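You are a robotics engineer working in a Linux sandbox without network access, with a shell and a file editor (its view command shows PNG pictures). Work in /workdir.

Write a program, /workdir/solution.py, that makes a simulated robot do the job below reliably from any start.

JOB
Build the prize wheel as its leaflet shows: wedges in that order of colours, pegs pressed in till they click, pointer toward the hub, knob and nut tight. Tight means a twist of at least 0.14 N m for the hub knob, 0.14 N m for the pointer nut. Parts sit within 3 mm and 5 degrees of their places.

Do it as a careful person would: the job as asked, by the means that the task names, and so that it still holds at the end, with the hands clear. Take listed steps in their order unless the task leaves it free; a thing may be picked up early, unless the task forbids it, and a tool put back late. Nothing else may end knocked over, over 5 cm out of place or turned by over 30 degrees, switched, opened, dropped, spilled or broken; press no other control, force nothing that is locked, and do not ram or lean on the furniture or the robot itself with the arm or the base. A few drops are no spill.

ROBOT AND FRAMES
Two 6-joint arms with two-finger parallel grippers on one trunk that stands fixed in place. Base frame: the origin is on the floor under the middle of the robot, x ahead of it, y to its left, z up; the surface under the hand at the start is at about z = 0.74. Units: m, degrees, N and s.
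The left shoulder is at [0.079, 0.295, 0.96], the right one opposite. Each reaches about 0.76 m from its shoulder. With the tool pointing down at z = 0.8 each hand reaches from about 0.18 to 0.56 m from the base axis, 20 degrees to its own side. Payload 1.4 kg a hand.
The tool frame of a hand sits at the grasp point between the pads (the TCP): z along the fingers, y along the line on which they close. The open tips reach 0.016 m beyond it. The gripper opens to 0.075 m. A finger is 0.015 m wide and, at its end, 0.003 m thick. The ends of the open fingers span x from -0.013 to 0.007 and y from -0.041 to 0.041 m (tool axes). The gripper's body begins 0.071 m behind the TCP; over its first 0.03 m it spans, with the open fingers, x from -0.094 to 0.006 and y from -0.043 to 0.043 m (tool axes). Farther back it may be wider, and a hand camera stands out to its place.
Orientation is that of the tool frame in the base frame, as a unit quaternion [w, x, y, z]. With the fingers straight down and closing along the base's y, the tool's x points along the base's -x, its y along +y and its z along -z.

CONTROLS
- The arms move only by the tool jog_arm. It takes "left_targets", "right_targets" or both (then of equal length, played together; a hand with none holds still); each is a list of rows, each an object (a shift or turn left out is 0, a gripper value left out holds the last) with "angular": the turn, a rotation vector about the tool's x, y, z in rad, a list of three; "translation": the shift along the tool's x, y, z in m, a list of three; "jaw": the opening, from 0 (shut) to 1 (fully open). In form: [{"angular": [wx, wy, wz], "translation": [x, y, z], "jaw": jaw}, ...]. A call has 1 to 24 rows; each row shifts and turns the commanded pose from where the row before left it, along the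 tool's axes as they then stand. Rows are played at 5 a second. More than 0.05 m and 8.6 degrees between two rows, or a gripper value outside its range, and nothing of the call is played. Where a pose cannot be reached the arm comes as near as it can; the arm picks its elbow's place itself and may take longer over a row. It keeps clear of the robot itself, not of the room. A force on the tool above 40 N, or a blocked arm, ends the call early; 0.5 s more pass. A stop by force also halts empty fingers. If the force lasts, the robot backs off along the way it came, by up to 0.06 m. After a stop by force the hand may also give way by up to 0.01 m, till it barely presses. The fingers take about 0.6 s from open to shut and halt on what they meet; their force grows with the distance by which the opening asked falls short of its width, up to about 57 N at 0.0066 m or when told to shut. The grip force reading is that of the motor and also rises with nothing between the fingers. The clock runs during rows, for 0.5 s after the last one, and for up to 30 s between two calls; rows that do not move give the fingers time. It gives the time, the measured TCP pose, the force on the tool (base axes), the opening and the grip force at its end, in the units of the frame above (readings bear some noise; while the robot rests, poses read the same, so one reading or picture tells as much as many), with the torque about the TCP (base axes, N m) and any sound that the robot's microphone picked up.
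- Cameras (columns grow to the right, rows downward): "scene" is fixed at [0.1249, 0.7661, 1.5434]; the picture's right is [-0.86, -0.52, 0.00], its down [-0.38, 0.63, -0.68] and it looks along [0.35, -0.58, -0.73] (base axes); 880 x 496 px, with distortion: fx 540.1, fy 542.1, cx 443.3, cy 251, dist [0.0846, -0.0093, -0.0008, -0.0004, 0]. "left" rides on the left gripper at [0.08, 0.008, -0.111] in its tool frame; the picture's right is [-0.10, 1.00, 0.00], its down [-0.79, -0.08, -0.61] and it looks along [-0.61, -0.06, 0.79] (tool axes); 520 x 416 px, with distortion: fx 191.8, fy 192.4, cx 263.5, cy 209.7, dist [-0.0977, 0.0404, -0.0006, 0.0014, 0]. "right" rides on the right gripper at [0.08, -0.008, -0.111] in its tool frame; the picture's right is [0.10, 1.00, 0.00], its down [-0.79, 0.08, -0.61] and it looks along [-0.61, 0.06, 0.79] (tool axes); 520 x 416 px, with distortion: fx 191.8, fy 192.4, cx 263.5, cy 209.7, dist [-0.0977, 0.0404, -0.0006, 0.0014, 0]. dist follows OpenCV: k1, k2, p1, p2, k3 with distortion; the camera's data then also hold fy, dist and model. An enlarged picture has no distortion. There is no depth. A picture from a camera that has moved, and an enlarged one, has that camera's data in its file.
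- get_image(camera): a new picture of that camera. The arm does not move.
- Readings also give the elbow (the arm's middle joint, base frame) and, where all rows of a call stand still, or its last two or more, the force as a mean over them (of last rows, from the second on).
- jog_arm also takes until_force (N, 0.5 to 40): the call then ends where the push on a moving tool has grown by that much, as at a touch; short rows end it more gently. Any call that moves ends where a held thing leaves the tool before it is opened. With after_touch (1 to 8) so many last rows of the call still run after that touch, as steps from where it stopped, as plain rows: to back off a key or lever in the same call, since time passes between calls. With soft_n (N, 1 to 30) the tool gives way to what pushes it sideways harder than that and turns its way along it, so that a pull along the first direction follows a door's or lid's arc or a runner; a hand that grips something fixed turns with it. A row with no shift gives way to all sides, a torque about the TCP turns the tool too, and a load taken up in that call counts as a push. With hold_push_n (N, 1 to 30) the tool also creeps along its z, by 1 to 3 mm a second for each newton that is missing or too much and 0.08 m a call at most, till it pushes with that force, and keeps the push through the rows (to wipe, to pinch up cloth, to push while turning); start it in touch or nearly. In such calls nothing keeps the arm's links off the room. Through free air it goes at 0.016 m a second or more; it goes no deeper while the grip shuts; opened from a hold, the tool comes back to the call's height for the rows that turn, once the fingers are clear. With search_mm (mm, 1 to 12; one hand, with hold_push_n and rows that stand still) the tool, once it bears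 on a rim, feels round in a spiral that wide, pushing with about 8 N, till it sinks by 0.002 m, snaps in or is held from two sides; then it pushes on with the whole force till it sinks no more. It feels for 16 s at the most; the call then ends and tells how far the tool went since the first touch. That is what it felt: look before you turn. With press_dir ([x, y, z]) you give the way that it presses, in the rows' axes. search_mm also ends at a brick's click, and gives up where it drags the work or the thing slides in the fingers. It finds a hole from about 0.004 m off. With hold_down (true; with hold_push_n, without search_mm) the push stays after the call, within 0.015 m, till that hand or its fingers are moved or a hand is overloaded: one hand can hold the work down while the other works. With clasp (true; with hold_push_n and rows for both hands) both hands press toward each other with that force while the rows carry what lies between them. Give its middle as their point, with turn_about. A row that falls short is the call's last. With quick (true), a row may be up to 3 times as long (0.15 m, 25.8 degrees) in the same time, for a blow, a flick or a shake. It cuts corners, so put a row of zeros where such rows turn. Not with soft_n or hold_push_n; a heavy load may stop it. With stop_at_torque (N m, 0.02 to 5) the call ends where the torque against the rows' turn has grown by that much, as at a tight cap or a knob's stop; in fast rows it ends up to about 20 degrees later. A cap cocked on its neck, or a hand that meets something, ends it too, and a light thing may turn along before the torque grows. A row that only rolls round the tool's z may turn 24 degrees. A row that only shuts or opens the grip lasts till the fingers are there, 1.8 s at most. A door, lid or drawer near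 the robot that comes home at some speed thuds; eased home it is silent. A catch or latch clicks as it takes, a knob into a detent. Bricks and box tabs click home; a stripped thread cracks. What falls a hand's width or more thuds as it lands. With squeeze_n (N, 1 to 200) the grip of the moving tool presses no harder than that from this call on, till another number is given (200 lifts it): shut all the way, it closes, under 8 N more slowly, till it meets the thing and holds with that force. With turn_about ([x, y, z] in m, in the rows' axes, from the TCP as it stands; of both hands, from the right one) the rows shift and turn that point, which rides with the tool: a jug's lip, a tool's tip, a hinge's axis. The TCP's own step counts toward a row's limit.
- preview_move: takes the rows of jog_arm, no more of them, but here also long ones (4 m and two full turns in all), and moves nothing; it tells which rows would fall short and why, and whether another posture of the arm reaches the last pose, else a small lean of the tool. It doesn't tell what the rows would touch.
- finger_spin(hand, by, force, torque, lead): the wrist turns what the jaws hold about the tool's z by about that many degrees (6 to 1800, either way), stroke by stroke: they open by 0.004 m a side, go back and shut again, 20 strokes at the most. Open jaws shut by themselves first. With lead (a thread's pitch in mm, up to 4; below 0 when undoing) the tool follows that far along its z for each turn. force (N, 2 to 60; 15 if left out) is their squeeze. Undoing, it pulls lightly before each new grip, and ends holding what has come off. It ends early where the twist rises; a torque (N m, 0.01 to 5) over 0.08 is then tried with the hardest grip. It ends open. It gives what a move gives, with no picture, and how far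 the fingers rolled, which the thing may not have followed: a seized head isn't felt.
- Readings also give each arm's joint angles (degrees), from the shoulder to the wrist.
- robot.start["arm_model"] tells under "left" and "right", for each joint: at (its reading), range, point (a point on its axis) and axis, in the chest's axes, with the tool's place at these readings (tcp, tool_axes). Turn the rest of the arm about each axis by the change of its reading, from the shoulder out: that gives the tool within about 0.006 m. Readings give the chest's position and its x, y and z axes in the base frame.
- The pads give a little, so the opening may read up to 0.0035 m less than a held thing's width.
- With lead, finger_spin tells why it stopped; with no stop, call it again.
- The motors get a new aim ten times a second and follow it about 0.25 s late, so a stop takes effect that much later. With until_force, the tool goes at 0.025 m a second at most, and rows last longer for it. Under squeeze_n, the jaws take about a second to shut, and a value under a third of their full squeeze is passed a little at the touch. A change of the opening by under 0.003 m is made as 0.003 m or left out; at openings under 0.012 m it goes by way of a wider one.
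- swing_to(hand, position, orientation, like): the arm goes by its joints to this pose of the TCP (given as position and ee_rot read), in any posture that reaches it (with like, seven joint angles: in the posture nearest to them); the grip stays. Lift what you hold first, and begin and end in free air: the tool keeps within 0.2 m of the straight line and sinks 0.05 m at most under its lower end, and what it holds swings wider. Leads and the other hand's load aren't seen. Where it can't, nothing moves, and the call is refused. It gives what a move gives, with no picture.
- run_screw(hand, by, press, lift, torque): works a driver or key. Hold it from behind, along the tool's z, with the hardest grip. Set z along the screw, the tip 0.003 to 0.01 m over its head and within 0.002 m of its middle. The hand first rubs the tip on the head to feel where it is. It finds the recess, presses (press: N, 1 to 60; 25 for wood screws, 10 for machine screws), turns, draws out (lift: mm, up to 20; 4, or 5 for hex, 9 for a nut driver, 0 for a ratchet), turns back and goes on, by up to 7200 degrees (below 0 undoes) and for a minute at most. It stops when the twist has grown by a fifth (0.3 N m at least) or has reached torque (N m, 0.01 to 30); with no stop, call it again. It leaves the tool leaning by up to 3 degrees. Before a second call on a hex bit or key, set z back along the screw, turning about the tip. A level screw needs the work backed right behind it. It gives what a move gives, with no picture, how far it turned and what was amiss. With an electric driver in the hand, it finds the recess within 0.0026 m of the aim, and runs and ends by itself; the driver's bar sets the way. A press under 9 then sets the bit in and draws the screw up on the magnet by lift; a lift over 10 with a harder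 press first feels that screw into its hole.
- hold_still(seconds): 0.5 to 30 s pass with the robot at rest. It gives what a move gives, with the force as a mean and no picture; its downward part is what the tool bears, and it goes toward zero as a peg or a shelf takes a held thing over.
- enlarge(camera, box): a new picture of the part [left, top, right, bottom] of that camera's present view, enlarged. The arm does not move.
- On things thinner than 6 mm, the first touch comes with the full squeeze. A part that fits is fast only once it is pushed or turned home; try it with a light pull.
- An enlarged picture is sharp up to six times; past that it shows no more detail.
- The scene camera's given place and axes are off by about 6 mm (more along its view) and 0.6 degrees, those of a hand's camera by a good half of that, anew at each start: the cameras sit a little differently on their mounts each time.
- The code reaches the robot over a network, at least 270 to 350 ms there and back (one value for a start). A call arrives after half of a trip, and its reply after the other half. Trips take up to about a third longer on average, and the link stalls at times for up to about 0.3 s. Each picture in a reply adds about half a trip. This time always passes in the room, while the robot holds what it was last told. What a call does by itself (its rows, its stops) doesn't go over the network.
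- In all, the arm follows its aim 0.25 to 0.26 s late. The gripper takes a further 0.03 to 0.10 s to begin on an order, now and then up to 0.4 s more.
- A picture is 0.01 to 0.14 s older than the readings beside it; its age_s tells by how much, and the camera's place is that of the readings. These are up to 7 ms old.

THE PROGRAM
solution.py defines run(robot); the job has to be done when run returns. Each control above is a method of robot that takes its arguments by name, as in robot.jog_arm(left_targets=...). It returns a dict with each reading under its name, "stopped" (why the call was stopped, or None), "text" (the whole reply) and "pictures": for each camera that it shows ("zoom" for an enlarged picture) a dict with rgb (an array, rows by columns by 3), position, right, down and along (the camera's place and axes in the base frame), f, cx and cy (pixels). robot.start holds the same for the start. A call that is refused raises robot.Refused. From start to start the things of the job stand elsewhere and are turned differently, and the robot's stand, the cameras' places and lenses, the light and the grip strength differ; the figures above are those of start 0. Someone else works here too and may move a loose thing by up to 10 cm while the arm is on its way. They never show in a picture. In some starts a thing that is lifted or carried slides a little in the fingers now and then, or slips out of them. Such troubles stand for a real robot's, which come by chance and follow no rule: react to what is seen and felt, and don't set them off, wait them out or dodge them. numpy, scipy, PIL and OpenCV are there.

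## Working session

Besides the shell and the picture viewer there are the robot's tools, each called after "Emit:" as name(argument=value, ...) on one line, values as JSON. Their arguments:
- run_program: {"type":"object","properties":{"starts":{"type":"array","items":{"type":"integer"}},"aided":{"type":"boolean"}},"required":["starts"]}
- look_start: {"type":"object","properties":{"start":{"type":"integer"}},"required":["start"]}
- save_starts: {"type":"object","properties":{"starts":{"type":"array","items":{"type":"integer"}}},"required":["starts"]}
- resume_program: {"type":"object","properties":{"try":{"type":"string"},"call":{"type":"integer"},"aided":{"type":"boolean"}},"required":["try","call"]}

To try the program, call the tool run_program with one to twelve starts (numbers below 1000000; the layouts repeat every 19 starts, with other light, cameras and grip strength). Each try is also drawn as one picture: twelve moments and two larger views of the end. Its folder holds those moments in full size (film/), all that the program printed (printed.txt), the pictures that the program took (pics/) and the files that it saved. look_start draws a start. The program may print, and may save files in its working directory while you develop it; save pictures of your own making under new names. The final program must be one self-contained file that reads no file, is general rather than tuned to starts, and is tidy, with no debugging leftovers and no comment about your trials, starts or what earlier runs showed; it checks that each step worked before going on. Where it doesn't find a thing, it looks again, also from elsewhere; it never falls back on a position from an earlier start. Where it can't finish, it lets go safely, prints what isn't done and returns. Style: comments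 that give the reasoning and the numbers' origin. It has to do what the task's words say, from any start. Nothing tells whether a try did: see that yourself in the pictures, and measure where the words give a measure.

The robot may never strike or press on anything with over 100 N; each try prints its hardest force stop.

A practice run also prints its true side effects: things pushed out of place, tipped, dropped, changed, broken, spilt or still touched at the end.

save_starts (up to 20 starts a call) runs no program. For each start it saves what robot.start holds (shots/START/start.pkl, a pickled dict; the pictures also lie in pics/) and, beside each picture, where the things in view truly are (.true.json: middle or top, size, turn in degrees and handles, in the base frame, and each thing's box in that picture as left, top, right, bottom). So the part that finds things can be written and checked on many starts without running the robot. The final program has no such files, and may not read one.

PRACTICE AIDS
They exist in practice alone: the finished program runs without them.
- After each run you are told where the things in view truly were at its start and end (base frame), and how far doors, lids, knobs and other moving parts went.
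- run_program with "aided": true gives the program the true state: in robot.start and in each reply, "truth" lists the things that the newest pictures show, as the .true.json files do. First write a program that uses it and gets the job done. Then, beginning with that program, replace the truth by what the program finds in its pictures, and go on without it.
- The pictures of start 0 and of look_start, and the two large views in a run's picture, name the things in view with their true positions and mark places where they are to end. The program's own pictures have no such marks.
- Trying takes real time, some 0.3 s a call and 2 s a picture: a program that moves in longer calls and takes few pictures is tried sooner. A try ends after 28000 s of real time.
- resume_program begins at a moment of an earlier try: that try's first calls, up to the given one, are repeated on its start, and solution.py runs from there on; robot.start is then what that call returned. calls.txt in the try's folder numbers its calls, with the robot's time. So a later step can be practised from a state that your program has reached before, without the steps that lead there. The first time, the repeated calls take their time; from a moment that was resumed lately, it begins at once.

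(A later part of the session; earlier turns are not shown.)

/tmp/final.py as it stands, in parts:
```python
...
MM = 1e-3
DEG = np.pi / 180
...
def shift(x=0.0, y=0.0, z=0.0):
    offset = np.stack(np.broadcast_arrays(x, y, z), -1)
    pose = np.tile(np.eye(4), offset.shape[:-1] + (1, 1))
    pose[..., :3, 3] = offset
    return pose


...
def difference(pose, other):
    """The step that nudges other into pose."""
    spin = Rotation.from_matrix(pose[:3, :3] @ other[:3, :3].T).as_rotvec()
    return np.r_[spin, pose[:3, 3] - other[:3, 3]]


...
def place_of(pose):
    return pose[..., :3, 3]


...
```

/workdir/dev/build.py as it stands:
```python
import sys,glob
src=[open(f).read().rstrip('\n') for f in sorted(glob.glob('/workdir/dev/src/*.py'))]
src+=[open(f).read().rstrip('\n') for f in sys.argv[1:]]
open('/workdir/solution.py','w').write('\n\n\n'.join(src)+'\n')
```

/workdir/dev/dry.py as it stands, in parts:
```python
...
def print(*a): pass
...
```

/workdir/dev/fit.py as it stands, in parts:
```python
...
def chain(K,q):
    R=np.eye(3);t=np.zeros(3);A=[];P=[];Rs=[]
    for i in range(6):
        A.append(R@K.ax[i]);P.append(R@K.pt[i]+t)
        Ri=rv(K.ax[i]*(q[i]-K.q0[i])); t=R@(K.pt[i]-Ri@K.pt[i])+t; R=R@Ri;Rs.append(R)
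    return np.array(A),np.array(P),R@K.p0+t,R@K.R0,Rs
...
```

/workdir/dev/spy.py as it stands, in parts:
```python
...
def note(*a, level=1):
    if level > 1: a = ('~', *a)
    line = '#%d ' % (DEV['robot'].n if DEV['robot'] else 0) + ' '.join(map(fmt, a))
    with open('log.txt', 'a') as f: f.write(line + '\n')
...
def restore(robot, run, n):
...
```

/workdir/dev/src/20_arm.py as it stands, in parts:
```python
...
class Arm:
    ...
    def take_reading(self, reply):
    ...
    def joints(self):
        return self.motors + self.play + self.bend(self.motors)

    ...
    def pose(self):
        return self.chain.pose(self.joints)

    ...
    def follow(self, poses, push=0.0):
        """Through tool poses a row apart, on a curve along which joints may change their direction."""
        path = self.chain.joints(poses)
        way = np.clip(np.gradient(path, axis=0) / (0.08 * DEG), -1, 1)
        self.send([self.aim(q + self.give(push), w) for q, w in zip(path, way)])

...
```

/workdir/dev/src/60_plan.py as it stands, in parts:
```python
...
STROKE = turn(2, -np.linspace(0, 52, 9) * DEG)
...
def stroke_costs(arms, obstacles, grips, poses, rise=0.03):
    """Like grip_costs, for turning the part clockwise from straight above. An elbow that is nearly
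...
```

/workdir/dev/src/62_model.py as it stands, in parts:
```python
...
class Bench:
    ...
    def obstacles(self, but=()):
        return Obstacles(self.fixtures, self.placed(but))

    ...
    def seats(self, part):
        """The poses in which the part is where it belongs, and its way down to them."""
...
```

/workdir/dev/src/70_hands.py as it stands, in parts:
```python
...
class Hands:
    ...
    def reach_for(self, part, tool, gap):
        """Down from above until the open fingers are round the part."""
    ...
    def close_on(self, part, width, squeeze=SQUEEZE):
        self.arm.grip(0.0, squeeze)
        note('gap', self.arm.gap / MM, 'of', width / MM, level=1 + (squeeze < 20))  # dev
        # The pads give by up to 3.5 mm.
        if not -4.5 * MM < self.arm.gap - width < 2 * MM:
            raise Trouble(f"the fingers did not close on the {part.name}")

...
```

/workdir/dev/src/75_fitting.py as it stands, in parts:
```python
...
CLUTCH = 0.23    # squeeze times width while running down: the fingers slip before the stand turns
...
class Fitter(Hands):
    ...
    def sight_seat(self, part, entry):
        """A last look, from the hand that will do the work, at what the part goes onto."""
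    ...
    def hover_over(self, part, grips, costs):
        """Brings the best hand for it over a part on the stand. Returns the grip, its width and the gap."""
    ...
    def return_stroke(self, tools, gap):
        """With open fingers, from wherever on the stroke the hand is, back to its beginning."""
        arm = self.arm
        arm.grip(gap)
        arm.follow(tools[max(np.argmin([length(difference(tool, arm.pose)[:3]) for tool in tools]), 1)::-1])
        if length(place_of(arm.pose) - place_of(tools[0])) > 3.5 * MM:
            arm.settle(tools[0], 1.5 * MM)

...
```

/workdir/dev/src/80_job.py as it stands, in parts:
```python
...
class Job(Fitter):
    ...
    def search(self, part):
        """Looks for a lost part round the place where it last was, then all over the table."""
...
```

```bash
cd /workdir/dev; awk -F'[# ]' '$2>=1095 && $2<=1345' ../runs/048_start38/log.txt | grep -v "glide\|~ gap\|travel\|settle\|inspect.*wedge\|inspect peg" | sed 's/wedge([^)]*)//g; s/peg([^)]*)//g; s/bearing([^)]*)//g; s/collar([^)]*)//g' | grep -v " T *$" | cut -c1-170 | tail -90
```

```text
#1097 held nut q 0.80 merit 0.00 [-0.7 -0.7 0.3] [0.4 -0.4 -0.4]
#1097   change in tool axes [0.9 -0.5 -0.3] [-0.3 -0.5 0.4] gap 21.00
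#1098 lower 17.80 -> 1.70 push 0.00 [-1.8 -1.8] 1.00
#1099 lower 1.70 -> -0.12 push 0.00 [-0.6 -0.9] 0.80
#1101 CHECKPOINT
#1101 PLAN nut left cost 2.61 final True tilt 0.00 width 21.00 span 21.00
#1107 spot nut q 0.69 merit 0.67 [-0.2 0.0 -2.6] [1.0 1.4 0.6]
#1110 reach nut [-0.6 0.7 2.8]
#1112 gap 20.80 of 21.00
#1116 held nut q 0.77 merit 0.00 [0.2 0.0 -0.0] [0.2 -0.1 -0.2]
#1116   change in tool axes [-0.0 -0.2 0.0] [0.1 -0.2 0.2] gap 20.80
#1117 sight stand q 0.52 merit 0.00 [-0.1 0.0 -0.0] [-0.5 -0.3 -0.2]
#1120 probe sunk 1.04 [-0.4 0.1] [1.5 0.1 1.1]
#1121 probe sunk 1.61 [-0.5 0.3] [-4.2 2.4 0.4]
#1122 probe sunk 1.70 [-0.4 0.2] [-0.9 0.9 2.1]
#1123 probe sunk 4.13 [-0.1 0.1] [-2.6 1.6 2.8]
#1125 first stroke [-0.6 0.6 5.9] 70.00
#1126 pull rise 0.81 [-1.2 1.5 -5.8]
#1129 spot nut q 0.70 merit 0.67 [0.2 -0.6 -0.7] [-1.0 -0.5 -0.0]
#1129 CHECKPOINT
#1129 HOVER nut left 2.31
#1132 sight stand q 0.49 merit 0.00 [-0.4 0.2 -0.1] [-0.4 -0.4 -0.0]
#1135 reach nut [0.2 0.1 1.4]
#1137 ~ stroke 1 [-0.0 -0.1 1.3] gap 20.80 Mz 70
#1141 ~ stroke 2 [-0.8 -0.3 0.4] gap 21.00 Mz 70
#1145 ~ stroke 3 [-1.2 -0.4 -0.2] gap 21.30 Mz 40
#1149 ~ stroke 4 [-0.3 0.0 -0.3] gap 20.80 Mz 110
#1152 T stand(423,105,50 y-87 t0)
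#1153 ~ stroke 5 [-0.3 -0.9 0.8] gap 20.80 Mz 60
#1157 ~ stroke 6 [-0.0 0.2 -0.5] gap 21.00 Mz 70
#1161 ~ stroke 7 [-0.9 -0.4 -1.0] gap 21.00 Mz 30
#1165 ~ stroke 8 [-0.7 -0.6 -0.1] gap 20.80 Mz 60
#1169 ~ stroke 9 [-0.7 -0.0 -0.2] gap 21.00 Mz 60
#1173 ~ stroke 10 [-1.3 -1.0 0.5] gap 21.30 Mz 40
#1177 ~ stroke 11 [-0.3 -0.3 0.0] gap 21.00 Mz 80
#1181 ~ stroke 12 [-0.8 -1.1 0.3] gap 20.80 Mz 80
#1185 ~ stroke 13 [-0.9 -0.7 0.3] gap 21.30 Mz 0
#1190 ~ stroke 14 [1.6 0.3 0.0] gap 21.00 Mz 100
#1194 ~ stroke 15 [0.3 -0.3 0.6] gap 20.80 Mz 60
#1198 ~ stroke 16 [-0.6 -1.0 1.8] gap 21.00 Mz 60
#1201 T post(428,27,51 y0 t0)
#1202 ~ stroke 17 [-0.6 -0.6 -0.7] gap 21.30 Mz 100
#1206 ~ stroke 18 [-1.1 -0.8 0.0] gap 20.80 Mz 10
#1210 ~ stroke 19 [-0.7 -0.7 1.4] gap 20.80 Mz 50
#1214 ~ stroke 20 [-0.3 -0.7 0.0] gap 21.00 Mz 40
#1218 ~ stroke 21 [-1.0 -1.0 0.8] gap 21.00 Mz 60
#1222 ~ stroke 22 [0.0 -0.2 -1.3] gap 20.80 Mz 80
#1226 ~ stroke 23 [-1.0 -1.0 0.1] gap 21.00 Mz 70
#1231 T pointer(426,48,84 y-87 t8)
#1231 ~ stroke 24 [2.2 -0.4 3.7] gap 21.30 Mz 70
#1235 ~ stroke 25 [0.9 -0.5 0.2] gap 20.80 Mz 90
#1240 ~ stroke 26 [1.9 -0.1 -1.4] gap 21.00 Mz 90
#1243 T disc(421,129,49 y-27 t0) 
#1244 ~ stroke 27 [1.0 -1.3 -0.5] gap 21.30 Mz 50
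#1248 T pointer(426,47,85 y-87 t6)
#1248 ~ stroke 28 [0.7 -0.9 -0.5] gap 21.00 Mz 10
#1252 ~ stroke 29 [-0.1 -1.7 -0.8] gap 20.80 Mz 50
#1255 T stand(422,102,50 y-86 t0)
#1256 ~ stroke 30 [0.3 -1.5 0.5] gap 21.00 Mz 80
#1260 ~ stroke 31 [0.9 -2.0 0.1] gap 21.00 Mz 110
#1264 T pointer(426,46,85 y-86 t4)
#1264 ~ stroke 32 [0.6 -2.0 0.9] gap 20.80 Mz 80
#1268 ~ stroke 33 [1.2 -1.7 0.2] gap 21.00 Mz 90
#1272 ~ stroke 34 [0.9 -1.5 -0.9] gap 21.30 Mz 80
#1276 ~ stroke 35 [2.6 -1.5 0.8] gap 21.30 Mz 20
#1280 T pointer(426,46,86 y-87 t2)
#1280 ~ stroke 36 [0.8 -1.8 0.2] gap 20.80 Mz 90
#1284 ~ stroke 37 [0.8 -1.9 0.7] gap 21.30 Mz 90
#1288 ~ stroke 38 [0.9 -1.9 -0.4] gap 21.00 Mz 60
#1292 ~ stroke 39 [1.5 -1.9 1.1] gap 20.80 Mz 30
#1296 T pointer(427,46,86 y-86 t0)
#1296 ~ stroke 40 [1.6 -2.0 1.1] gap 21.00 Mz 60
#1300 stroke 41 [1.9 -1.4 -0.9] gap 21.30 Mz 160
#1304 ~ stroke 42 [2.4 -1.9 0.8] gap 21.00 Mz 110
#1308 ~ stroke 43 [2.9 -1.8 2.8] gap 21.30 Mz 80
#1312 ~ stroke 44 [3.0 -1.5 1.2] gap 21.30 Mz 0
#1316 T   post(426,24,51 y0 t0)
#1316 ~ stroke 45 [9.3 1.8 -1.0] gap 12.70 Mz 40
#1317 T  disc(420,126,49 y-27 t0)  pointer(424,44,86 y-88 t0)  
#1317 HEARD/STOP None stopped in row 1 (left hand): the held thing left the tool; the commanded pose is now the measured one
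#1317 TEXT ['t: 3101.2', "left joints allow a turn about the tool's z of: [180.0, -60.0]", 'stopped in row 1 (left hand): the held thing left the tool; the commanded pose
#1317 TROUBLE the left arm was stopped at 3101 s: stopped in row 1 (left hand): the held thing left the tool; the commanded pose is now the measured one
#1320 CHECKPOINT
#1329 relocate disc 0.66 [-0.0 -0.0 -1.3] [-1.8 -4.6 -0.1]
#1329 relocate stand 0.59 [0.5 -0.1 -0.9] [0.1 -0.6 0.2]
#1329 inspect knob 0.66 0.55 [0.3 0.2 1.5] [0.4 0.0 -0.3]
#1329 inspect nut 0.20 0.13 [-1.6 0.2 -0.2] [2.5 0.5 -5.6]
#1329 inspect nut 0.20 0.13 [-1.5 0.1 -0.8] [2.6 0.5 -2.8]
#1329 inspect nut 0.19 0.12 [-2.1 0.2 -0.5] [1.4 0.3 -7.5]
#1329 CHECKPOINT
```

```bash
cd /workdir/dev; python3 pics.py 2>&1 | tail -3; cat pics.py; cat see.py
```

```text
    run,a,b=sys.argv[1],int(sys.argv[2]),int(sys.argv[3]); cols=int(sys.argv[4]) if len(sys.argv)>4 else 5
            ~~~~~~~~^^^
IndexError: list index out of range
import cv2,glob,numpy as np,sys
run,a,b=sys.argv[1],int(sys.argv[2]),int(sys.argv[3]); cols=int(sys.argv[4]) if len(sys.argv)>4 else 5
fs=[f for f in sorted(glob.glob(f'/workdir/runs/{run}/pics/*.png'),key=lambda f:int(f.split('/')[-1].split('_')[0])) if a<=int(f.split('/')[-1].split('_')[0])<=b]
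w=1300//cols
ims=[cv2.resize(cv2.imread(f),(w,w*4//5),interpolation=cv2.INTER_AREA) for f in fs]
for im,f in zip(ims,fs): cv2.putText(im,f.split('/')[-1].split('_')[0],(4,20),0,.6,(0,255,255),2)
while len(ims)%cols: ims.append(ims[0]*0)
cv2.imwrite('/workdir/dev/a.png',np.vstack([np.hstack(ims[i:i+cols]) for i in range(0,len(ims),cols)]))
import cv2,numpy as np,glob,sys
L=[a.split(':') for a in sys.argv[2:]]; cols=int(sys.argv[1]); ims=[]
for s,n in L:
    run=glob.glob(f'/workdir/runs/*_start{s}')[-1] if '_' not in s else '/workdir/runs/'+s
    f=f'{run}/fits/{int(n):04d}.jpg'
    if not glob.glob(f):
        ns=sorted(set(int(f.split('/')[-1].split('_')[0]) for f in glob.glob(f'{run}/pics/*.png'))-{0})
        calls=[int(l.split()[0]) for l in open(f'{run}/calls.txt') if 'enlarge' in l or 'get_image' in l]
        k=min(range(len(calls)),key=lambda k:abs(calls[k]-int(n))); f=glob.glob(f'{run}/pics/{ns[k]:03d}_*.png')[0]; n=calls[k]
    w=1300//cols; im=cv2.resize(cv2.imread(f),(w,w*4//5),interpolation=cv2.INTER_AREA); cv2.putText(im,f'{s[-3:]}:{n}',(4,w*4//5-8),0,.5,(0,0,255),2); ims.append(im)
while len(ims)%cols: ims.append(ims[0]*0)
cv2.imwrite('/workdir/dev/a.png',np.vstack([np.hstack(ims[i:i+cols]) for i in range(0,len(ims),cols)]))
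```

```bash
cd /workdir/dev; python3 see.py 3 048_start38:1129 048_start38:1132 048_start38:1323 048_start38:1326 048_start38:1329 048_start38:2390; awk -F'[# ]' '$2>=1329 && $2<=2400' ../runs/048_start38/log.txt | grep "PLAN\|HOVER\|TROUBLE\|found\|gone\|spot\|inspect \(nut\|post\|pointer\)\|relocate stand" | sed 's/ width.*//' | cut -c1-110 | head -70; sed -n '1312,1320p' ../runs/048_start38/calls.txt
```

```text
#1329 relocate stand 0.59 [0.5 -0.1 -0.9] [0.1 -0.6 0.2]
#1329 inspect nut 0.20 0.13 [-1.6 0.2 -0.2] [2.5 0.5 -5.6]
#1329 inspect nut 0.20 0.13 [-1.5 0.1 -0.8] [2.6 0.5 -2.8]
#1329 inspect nut 0.19 0.12 [-2.1 0.2 -0.5] [1.4 0.3 -7.5]
#1440 TROUBLE the nut is nowhere to be seen
#1452 relocate stand 0.58 [0.1 0.0 0.1] [0.1 -0.6 -0.1]
#1452 inspect pointer 0.52 0.40 [-0.5 -0.3 -1.2] [0.2 -0.0 -0.6]
#1452 inspect nut 0.20 0.14 [0.1 -0.6 -0.9] [1.4 1.0 -1.7]
#1452 inspect nut 0.20 0.14 [-0.4 -0.1 0.3] [-0.9 0.9 -5.8]
#1490 found nut 0.51 [832.0 61.7 3.2] 0
#1490 TROUBLE no hand can move the nut as it has to
#1505 relocate stand 0.58 [-0.0 -0.0 0.0] [0.1 -0.6 0.0]
#1505 inspect pointer 0.53 0.42 [-0.5 -0.2 -1.4] [0.6 -0.1 -1.3]
#1505 inspect nut 0.21 0.15 [0.1 -0.7 -0.8] [1.5 0.3 -2.0]
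#1505 inspect nut 0.20 0.14 [-0.3 -0.5 -0.2] [0.5 0.2 -6.9]
#1607 TROUBLE the nut is nowhere to be seen
#1619 relocate stand 0.58 [0.0 0.0 0.1] [0.1 -0.6 -0.0]
#1619 inspect pointer 0.53 0.42 [-0.5 -0.3 -1.4] [0.4 -0.3 -1.1]
#1619 inspect nut 0.20 0.14 [-0.1 -0.6 -0.8] [1.2 0.3 -1.9]
#1619 inspect nut 0.21 0.15 [-0.6 0.4 0.0] [-2.7 0.2 -5.0]
#1679 found nut 0.42 [464.2 29.0 57.3] 0
#1679 PLAN nut left cost 5.56 final False tilt 11.52
#1684 spot nut q 0.04 merit 0.02 [0.0 -0.0 -0.2] [-7.7 6.8 -0.6]
#1684 TROUBLE the nut is not where it was
#1696 relocate stand 0.60 [0.0 -0.1 0.0] [0.2 -0.5 0.2]
#1696 inspect pointer 0.24 0.18 [-0.6 0.0 -1.4] [0.4 0.2 -1.2]
#1696 inspect pointer 0.25 0.18 [-0.9 -0.0 -1.6] [0.5 0.2 -1.1]
#1696 inspect pointer 0.24 0.18 [-1.2 -0.1 -1.7] [0.2 0.2 -6.3]
#1736 found nut 0.84 [411.1 -32.0 11.4] 1
#1807 TROUBLE the pointer is nowhere to be seen
#1819 relocate stand 0.57 [0.0 0.0 0.1] [0.2 -0.5 0.1]
#1819 inspect post 0.51 0.34 [-0.1 -0.1 -1.2] [0.5 -0.1 -6.4]
#1819 PLAN post right cost 0.25 final True tilt 15.98
#1824 spot post q 0.51 merit 0.38 [0.2 -0.3 0.5] [-0.6 1.7 -0.4]
#1834 TROUBLE the fingers did not get round the post
#1849 relocate stand 0.56 [0.0 0.0 0.9] [0.2 -0.3 -0.1]
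#1849 PLAN post left cost 0.30 final True tilt 16.00
#1852 spot post q 0.42 merit 0.23 [0.0 -0.1 0.3] [1.6 -2.3 -0.2]
#1852 TROUBLE the post is not where it was
#1864 relocate stand 0.50 [-0.0 0.1 -0.3] [0.3 -0.3 -0.2]
#1864 inspect post 0.42 0.26 [7.9 5.8 3.2] [-0.7 0.3 1.7]
#1864 inspect post 0.41 0.25 [8.4 6.2 3.1] [-1.2 1.1 -2.9]
#1882 gone nut
#1971 TROUBLE the pointer is nowhere to be seen
#1983 relocate stand 0.56 [-0.0 -0.0 0.0] [0.3 -0.3 0.1]
#1983 inspect post 0.41 0.26 [1.1 0.6 -2.6] [0.6 -1.0 5.4]
#2014 gone post
#2036 found post 0.64 [416.9 -31.5 0.8] 0
#2036 found nut 0.66 [414.4 -0.5 30.4] 1
#2036 PLAN post right cost 0.52 final True tilt 16.00
#2041 spot post q 0.02 merit 0.01 [-0.4 -0.3 0.1] [-5.7 6.2 -0.3]
#2041 TROUBLE the post is not where it was
#2053 gone nut
#2073 found post 0.50 [453.3 -1.5 -5.2] 0
#2073 found pointer 0.41 [472.3 -12.8 21.8] 0
#2184 TROUBLE the nut is nowhere to be seen
#2196 relocate stand 0.51 [-0.0 0.0 -0.1] [0.2 -0.3 0.0]
#2196 PLAN post left cost 0.76 final True tilt 24.00
#2199 spot post q 0.44 merit 0.22 [-0.1 0.1 -0.0] [2.1 2.6 -0.0]
#2199 TROUBLE the post is not where it was
#2211 relocate stand 0.53 [0.0 -0.0 0.5] [0.3 -0.3 -0.2]
#2211 inspect post 0.51 0.34 [3.9 10.3 -10.4] [-1.9 -0.6 0.9]
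#2211 inspect post 0.45 0.31 [8.8 18.0 -3.7] [-0.7 0.1 3.3]
#2211 PLAN pointer right cost 1.42 final True tilt 31.04
#2216 spot pointer q 0.10 merit 0.05 [-0.0 -0.1 -6.5] [4.7 -2.4 -0.6]
#2216 TROUBLE the pointer is not where it was
#2328 TROUBLE the pointer is nowhere to be seen
#2340 relocate stand 0.56 [-0.0 -0.1 -0.2] [0.3 -0.3 0.2]
#2340 inspect post 0.62 0.41 [-0.1 -0.0 0.9] [0.4 -0.6 -7.5]
#2340 PLAN post left cost 0.77 final True tilt 16.09
1312 3090.9 s jog_arm
1313 3092.3 s jog_arm
1314 3094.9 s jog_arm
1315 3097.4 s jog_arm
1316 3100.4 s jog_arm
1317 3101.2 s jog_arm
1318 3102.7 s jog_arm
1319 3104.4 s jog_arm
1320 3107.2 s jog_arm
```

View /workdir/dev/a.png

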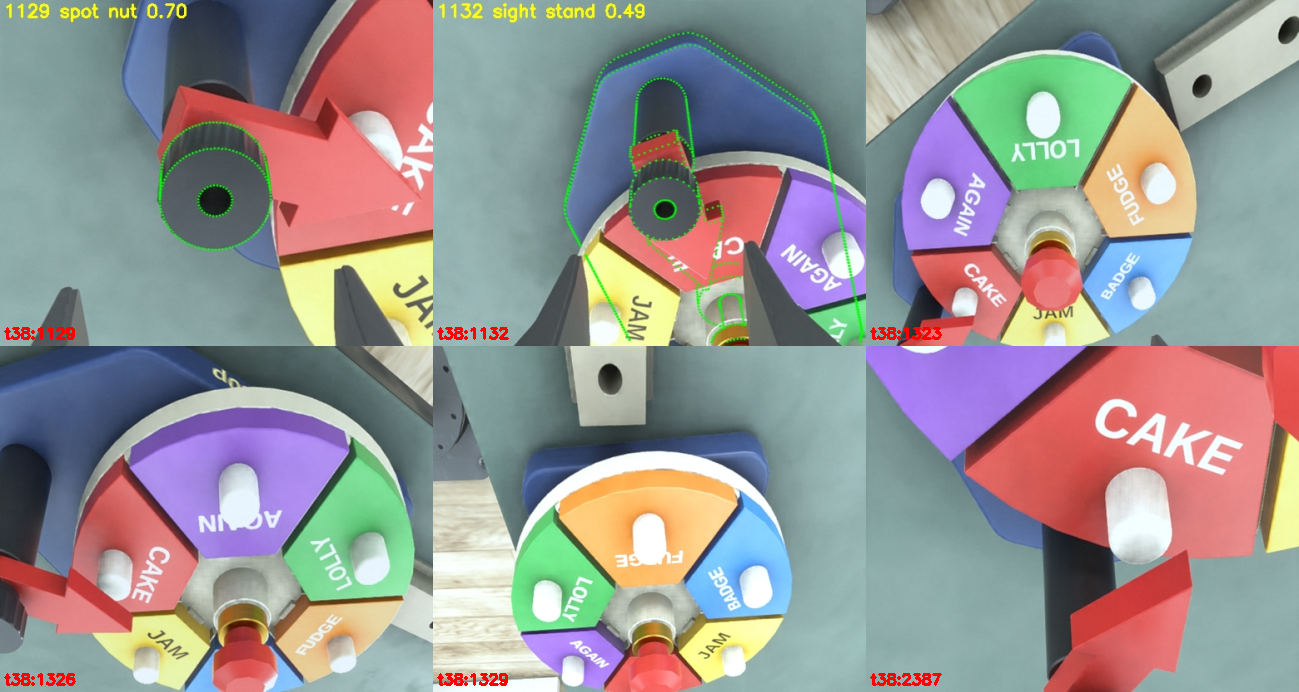

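```bash
cd /workdir; cat > dev/x1.py <<'EOF'
def main(robot):
    job = restore(robot, '048_start38', 1129); self = job; bench = job.bench; part = bench.parts['nut']
    part.pose = shift(z=3 * MM) @ bench.seats(part)[0][0]
    costs = stroke_costs(self.arms, bench.obstacles([part]), part.rest.firm, part.pose[None])[:, 0]
    hold, width, gap = self.hover_over(part, part.rest.firm, costs)
    arm = self.arm
    self.sight_seat(part, place_of(part.pose))
    tools = shift(z=3 * MM) @ bench.seats(part)[0][0] @ STROKE @ hold
    self.reach_for(part, tools[0], gap)
    for k in range(1, 46):
        self.close_on(part, width, CLUTCH / width)
        d0 = difference(arm.pose, tools[0])
        arm.follow(tools)
        d = difference(arm.pose, tools[-1]); m = arm.moment[2]; lag = (arm.chain.joints(arm.command) - arm.motors) / DEG
        arm.take_reading(job.arm.robot.jog_arm(**{arm.side + '_targets': [{}] * 5}))
        note('stroke', k, 'before', d0[3:] / MM, 'after', d[3:] / MM, 'yaw %.2f' % (d[2] / DEG), 'lag5 %.2f' % lag[5], 'Mz %.0f' % (m * 1000), 'still Mz %.0f yaw %.2f' % (arm.moment[2] * 1000, difference(arm.pose, tools[-1])[2] / DEG), 'gap', arm.gap / MM)
        self.return_stroke(tools, gap)
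EOF
python3 dev/build.py dev/spy.py dev/x1.py
```

```text
(no output)
```

Emit:
resume_program(try="048_start38", call=1129, aided=true)

```text
start 38: the program ran to its end; ended at 3169 s after 224 calls; force stops 0; side effects: none; picture: runs/049_start38/film.png
truly, at the start (base frame, m): wheel stand middle [0.615, 0.122, 0.79], turned -89.0 degrees; thrust bearing middle [0.506, 0.328, 0.746], turned -123.0 degrees; wheel disc middle [0.657, 0.386, 0.756], turned -152.0 degrees; prize wedge middle [0.662, -0.039, 0.746], turned -179.0 degrees; prize wedge middle [0.52, -0.148, 0.746], turned -115.0 degrees; prize wedge middle [0.452, 0.054, 0.746], turned -35.0 degrees; prize wedge middle [0.432, -0.082, 0.746], turned -177.0 degrees; prize wedge middle [0.641, -0.137, 0.746], turned 179.0 degrees; prize wedge middle [0.565, -0.049, 0.746], turned -171.0 degrees; hub collar middle [0.456, 0.169, 0.745], turned -123.0 degrees; pointer post middle [0.409, 0.138, 0.77], turned 172.0 degrees; pointer middle [0.471, 0.41, 0.745], turned 97.0 degrees; wheel peg middle [0.369, 0.309, 0.747], turned 176.0 degrees; wheel peg middle [0.45, 0.299, 0.747], turned 175.0 degrees; wheel peg middle [0.41, 0.507, 0.747], turned 173.0 degrees; wheel peg middle [0.481, 0.553, 0.747], turned 124.0 degrees
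truly, at the end (base frame, m): wheel stand middle [0.42, 0.099, 0.79], turned -88.0 degrees; thrust bearing middle [0.419, 0.125, 0.767], turned -159.0 degrees; wheel disc middle [0.418, 0.125, 0.789], turned -28.0 degrees; prize wedge middle [0.42, 0.07, 0.791], turned -88.0 degrees; prize wedge middle [0.467, 0.1, 0.791], turned -28.0 degrees; prize wedge middle [0.465, 0.154, 0.791], turned 32.0 degrees; prize wedge middle [0.416, 0.179, 0.791], turned 92.0 degrees; prize wedge middle [0.37, 0.151, 0.791], turned 152.0 degrees; prize wedge middle [0.372, 0.096, 0.791], turned -148.0 degrees; hub collar middle [0.419, 0.125, 0.81], turned -152.0 degrees; pointer post middle [0.423, 0.022, 0.791], turned 116.0 degrees; pointer middle [0.422, 0.042, 0.826], turned -89.0 degrees; wheel peg middle [0.364, 0.154, 0.795], turned 60.0 degrees; wheel peg middle [0.473, 0.096, 0.795], turned 60.0 degrees; wheel peg middle [0.421, 0.063, 0.795], turned -10.0 degrees; wheel peg middle [0.366, 0.092, 0.795], turned -38.0 degrees
failed
```

```bash
cd /workdir; grep " stroke \|Trouble\|Error" runs/049_start38/log.txt | cut -c1-140 | awk 'NR%3==0 || NR>33'
```

```text
#1150 stroke 3 before [-1.7 -1.6 -0.6] after [-0.6 -0.7 -0.6] yaw 0.34 lag5 0.96 Mz 20 still Mz 50 yaw 0.33 gap 21.30
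#1165 stroke 6 before [-0.4 -2.7 3.9] after [0.2 -0.3 3.4] yaw 0.26 lag5 0.71 Mz 90 still Mz 80 yaw 0.06 gap 21.30
#1180 stroke 9 before [-0.8 -2.1 -0.5] after [0.3 -0.7 0.0] yaw 0.29 lag5 0.89 Mz 60 still Mz 70 yaw 0.27 gap 21.00
#1195 stroke 12 before [0.0 -1.8 1.6] after [0.3 -1.2 1.8] yaw 0.07 lag5 0.68 Mz 100 still Mz 70 yaw 0.07 gap 21.00
#1210 stroke 15 before [0.1 -2.5 1.9] after [0.2 -1.4 1.8] yaw 0.21 lag5 0.85 Mz 80 still Mz 60 yaw 0.21 gap 20.80
#1225 stroke 18 before [-0.8 -1.1 0.4] after [1.4 -0.9 0.4] yaw 0.54 lag5 1.07 Mz 90 still Mz 60 yaw 0.48 gap 20.80
#1240 stroke 21 before [-0.9 -1.5 -0.8] after [1.0 -1.0 -0.8] yaw 0.28 lag5 0.89 Mz 30 still Mz 40 yaw 0.28 gap 20.80
#1255 stroke 24 before [-1.6 -1.9 -0.2] after [0.4 -1.2 -0.2] yaw 0.39 lag5 0.99 Mz 60 still Mz 60 yaw 0.39 gap 21.00
#1270 stroke 27 before [-1.3 -2.0 0.5] after [0.6 -1.7 0.2] yaw 0.13 lag5 0.81 Mz 100 still Mz 70 yaw -0.10 gap 21.30
#1286 stroke 30 before [0.3 0.8 -0.9] after [3.0 -0.8 -0.7] yaw 0.52 lag5 1.00 Mz 70 still Mz 90 yaw 0.50 gap 21.30
#1301 stroke 33 before [-1.1 -1.2 0.4] after [1.3 -1.6 0.7] yaw 0.28 lag5 0.80 Mz 100 still Mz 70 yaw 0.27 gap 21.00
#1306 stroke 34 before [-0.6 -1.3 1.0] after [1.6 -2.4 1.0] yaw 0.27 lag5 0.82 Mz 90 still Mz 80 yaw 0.26 gap 21.30
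#1311 stroke 35 before [-1.2 -0.9 -0.3] after [1.8 -2.0 -0.2] yaw 0.38 lag5 0.92 Mz 80 still Mz 70 yaw 0.37 gap 20.80
#1316 stroke 36 before [-2.2 -2.0 -0.1] after [0.9 -1.6 0.1] yaw 0.27 lag5 0.82 Mz 30 still Mz 120 yaw 0.27 gap 21.00
#1321 stroke 37 before [-1.2 -0.6 0.7] after [1.6 -2.0 0.5] yaw 0.27 lag5 0.81 Mz 100 still Mz 70 yaw 0.26 gap 21.30
#1326 stroke 38 before [-1.1 -0.0 -0.1] after [2.2 -1.6 0.2] yaw 0.65 lag5 1.11 Mz 100 still Mz 60 yaw 0.46 gap 20.80
#1331 stroke 39 before [-1.0 -0.2 -0.7] after [1.5 -1.5 -0.8] yaw 0.63 lag5 1.11 Mz 100 still Mz 90 yaw 0.44 gap 20.80
#1336 stroke 40 before [-1.4 -0.7 -1.4] after [1.3 -1.4 -1.3] yaw 0.23 lag5 0.73 Mz 90 still Mz 70 yaw 0.23 gap 21.30
#1341 stroke 41 before [-1.8 -0.7 0.9] after [1.9 -1.4 0.9] yaw 0.54 lag5 1.00 Mz 100 still Mz 50 yaw 0.42 gap 20.80
#1346 stroke 42 before [-1.3 0.4 -0.9] after [6.1 0.7 -0.9] yaw 0.76 lag5 0.92 Mz 30 still Mz -50 yaw 0.42 gap 0.00
    raise Trouble(f"the {self.side} arm was stopped at {self.reply['t']:.0f} s: {why}")
<run_path>.Trouble: the left arm was stopped at 3169 s: stopped in row 9 (left hand): the held thing left the tool; the commanded pose is no
```

```bash
cd /workdir/dev; cat > t6.py <<'EOF'
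import glob,re
for run in sorted(glob.glob('/workdir/runs/04[4-8]_start??')):
    L=open(run+'/log.txt').read().splitlines(); cur=None; out={}
    for l in L:
        m=re.search(r'HOVER (knob|nut) (\w+) ([\d.]+)',l)
        if m: cur=m.group(1); out.setdefault(cur,[]).append('|'+m.group(2)[0]+m.group(3))
        m=re.search(r'stroke (\d+) \[(.*?)\] gap ([\d.]+) Mz (-?\d+)',l)
        if m and 'first' not in l:
            k=int(m.group(1)); e=list(map(float,m.group(2).split()))
            if k>=39 or k in(10,25): out[cur].append('%d:%d/%.0f'%(k,int(m.group(4))//10,(e[0]**2+e[1]**2)**.5))
        if ' tighten ' in l: v=l.split('[')[1].strip(']').split(); out[cur].append('T%d(%s)'%(len(v),v[-1].split('.')[0]))
        if 'TROUBLE' in l and cur and 'left the' in l: out[cur].append('LEFT')
        m=re.search(r'sight (stand|disc).*\] \[(.*)\]',l)
        if m and cur and out[cur][-1][0]=='T': out[cur].append('drift['+m.group(2)+']')
    for k,v in out.items(): print(run[-6:],k,' '.join(v)[:170])
EOF
python3 t6.py | sort -k2,2 -s
```

```text
tart21 knob |r1.45 10:9/1 25:8/1 39:10/3 40:6/1 41:22/2 T11(51) drift[0.5 0.5 0.2]
tart23 knob |l0.69 10:3/3 25:2/1 39:8/4 40:4/3 41:21/1 T16(43) drift[-0.2 -0.1 0.1]
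tart25 knob |r0.03 10:4/2 25:6/2 39:2/2 40:6/2 41:14/2 42:17/2 43:24/3 T8(41) drift[2.8 2.8 -0.2]
tart26 knob |r1.23 10:9/1 25:11/1 39:8/0 40:8/1 41:18/1 T20(39) drift[0.3 1.5 0.2]
tart27 knob |r0.77 10:11/2 25:7/1 39:7/0 40:7/0 41:16/2 42:22/3 T11(43) drift[-0.6 -0.7 0.0]
tart47 knob |r0.50 10:7/4 25:10/2 39:8/3 40:8/2 41:18/2 T20(52) drift[1.4 2.1 0.2]
tart49 knob |r0.03 10:8/1 25:8/1 39:10/1 40:9/1 41:15/2 42:18/1 T16(43) drift[0.0 1.5 0.0]
tart33 knob |l0.24 10:8/2 25:5/1 39:10/2 40:4/1 41:17/2 42:18/1 T16(55) drift[-0.4 0.9 0.1] |l0.39
tart19 knob |l0.03 10:7/1 25:11/3 39:9/3 40:10/3 41:21/3 T19(30) drift[2.7 0.4 0.4]
tart35 knob |l0.44 10:8/3 25:7/5 39:10/6 40:4/6 41:16/6 42:19/7 T10(58) drift[5.9 -2.5 -0.1]
tart36 knob |r0.79 10:11/1 25:13/2 39:7/2 40:10/3 41:27/1 T21(66) drift[0.3 0.8 0.1]
tart37 knob |r0.99 10:4/2 25:5/1 39:7/1 40:3/1 41:17/1 42:24/1 T7(87) drift[-0.2 0.2 0.3]
tart22 knob |r0.65 10:9/1 25:9/2 39:9/2 40:8/2 41:29/2 T9(32) drift[-1.4 0.0 0.2]
tart38 knob |l0.05 10:3/1 25:9/1 39:7/2 40:6/3 41:16/3 42:16/3 43:18/3 T16(58) drift[3.3 -0.1 -0.1]
tart39 knob |r0.52 10:5/1 25:8/1 39:9/1 40:13/1 41:19/1 T14(30) drift[1.7 2.1 0.4]
tart40 knob |r0.80 10:5/1 25:9/1 39:8/1 40:4/2 41:23/0 T15(50) drift[0.5 -0.7 0.4]
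tart43 knob |r1.35 10:9/1 25:7/3 39:7/1 40:5/1 41:11/1 42:16/2 43:18/1 T8(34) drift[-0.0 0.6 0.1]
tart21 nut |r0.12 10:5/2 25:6/2 39:6/3 40:8/3 41:11/3 42:13/3 43:10/6 44:11/5 45:15/4 46:11/5 47:8/5 48:15/5 49:6/6 50:7/5 T12(38) drift[-3.5 -2.0 0.3]
tart23 nut |r2.60 10:12/2 25:7/3 39:5/4 40:3/3 41:13/3 42:15/3 43:9/3 44:10/3 45:11/3 46:14/3 47:15/3 48:12/3 49:15/4 50:15/3 T9(37) drift[3.4 0.2 -0.4]
tart25 nut |r0.04 10:5/1 25:7/2 39:9/2 40:7/2 41:6/3 42:14/3 43:17/2 44:15/3 45:13/4 46:8/3 47:15/2 48:14/2 49:10/5 50:11/3 T17(37) drift[-1.5 -1.3 0.2]
tart26 nut |r0.03 10:10/2 25:9/0 39:11/2 40:6/3 41:10/2 42:16/2 43:10/2 44:18/2 T20(38) drift[-3.0 -1.0 -0.0]
tart27 nut |r0.24 10:7/2 25:0/1 39:9/1 40:8/1 41:6/1 42:7/1 43:11/4 44:6/5 45:8/4 46:10/4 47:11/1 48:9/3 49:5/2 50:6/3 T18(37) drift[0.1 -1.9 0.2]
tart47 nut |r0.09 10:2/2 25:6/1 39:10/1 40:7/1 41:7/1 42:9/2 43:17/2 44:10/4 45:13/1 46:6/3 47:8/2 48:3/4 49:5/4 50:8/3 T15(39) drift[0.0 -1.2 0.4]
tart49 nut |r0.03 10:9/3 25:5/3 39:12/4 40:6/3 41:13/4 42:14/7 43:12/5 LEFT |r0.17 10:16/2 25:13/1 T8(40) drift[0.5 -1.6 0.3]
tart33 nut |l1.76 10:8/1 25:5/2 39:4/1 40:5/1 41:6/1 42:13/2 43:17/2 44:8/2 45:12/3 46:11/3 47:6/3 48:4/2 49:11/2 50:7/2 T12(37) drift[-0.3 -2.2 -0.1] |l1.78
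tart19 nut |l1.09 10:4/0 25:4/1 39:9/1 40:10/1 41:10/2 42:12/2 43:12/2 44:8/2 45:16/1 46:4/2 47:11/2 48:10/2 49:2/2 50:5/2 T16(39) drift[-1.5 -2.2 -0.2]
tart35 nut |r0.49 10:0/1 25:7/1 39:9/2 40:10/2 41:14/2 42:14/2 LEFT |r0.42 43:11/2 44:16/2 45:20/2 T15(32) drift[-1.2 0.4 0.5]
tart36 nut |r0.05 10:9/2 25:7/2 39:7/3 40:9/3 41:7/2 42:13/4 LEFT |r0.21 43:15/2 44:20/1 T9(30) drift[-0.9 -0.2 0.4]
tart37 nut |r0.09 10:5/0 25:6/1 39:7/2 40:6/1 41:8/2 42:10/3 43:17/2 44:13/5 LEFT |r0.24 45:7/1 46:14/1 47:12/1 48:12/2 49:11/1 50:14/1 T21(35) drift[-0.3 -0.6 0.1]
tart22 nut |r0.10 10:7/1 25:10/2 39:10/2 40:7/2 41:12/2 42:11/2 LEFT |r0.37 43:18/3 T9(32) drift[0.5 -0.3 0.4]
tart38 nut |l2.31 10:4/2 25:9/1 39:3/2 40:6/3 41:16/2 42:11/3 43:8/3 44:0/3 45:4/9 LEFT
tart39 nut |r0.03 10:8/1 25:9/2 39:7/2 40:2/2 41:10/2 42:11/3 43:13/2 44:17/3 45:17/3 46:15/2 47:14/3 48:18/5 T14(42) drift[-1.5 -1.5 0.4]
tart40 nut |r0.03 10:8/2 25:9/1 39:10/2 40:4/1 41:9/2 42:20/1 T33(30) drift[-1.2 0.1 0.2]
tart43 nut |r0.51 10:7/1 25:8/1 39:6/1 40:6/1 41:10/1 42:8/1 43:10/4 44:9/4 45:2/5 46:5/4 LEFT |r0.49 47:10/0 48:12/1 49:8/0 50:17/1 T13(32) drift[-0.8 0.3 0.4]
```

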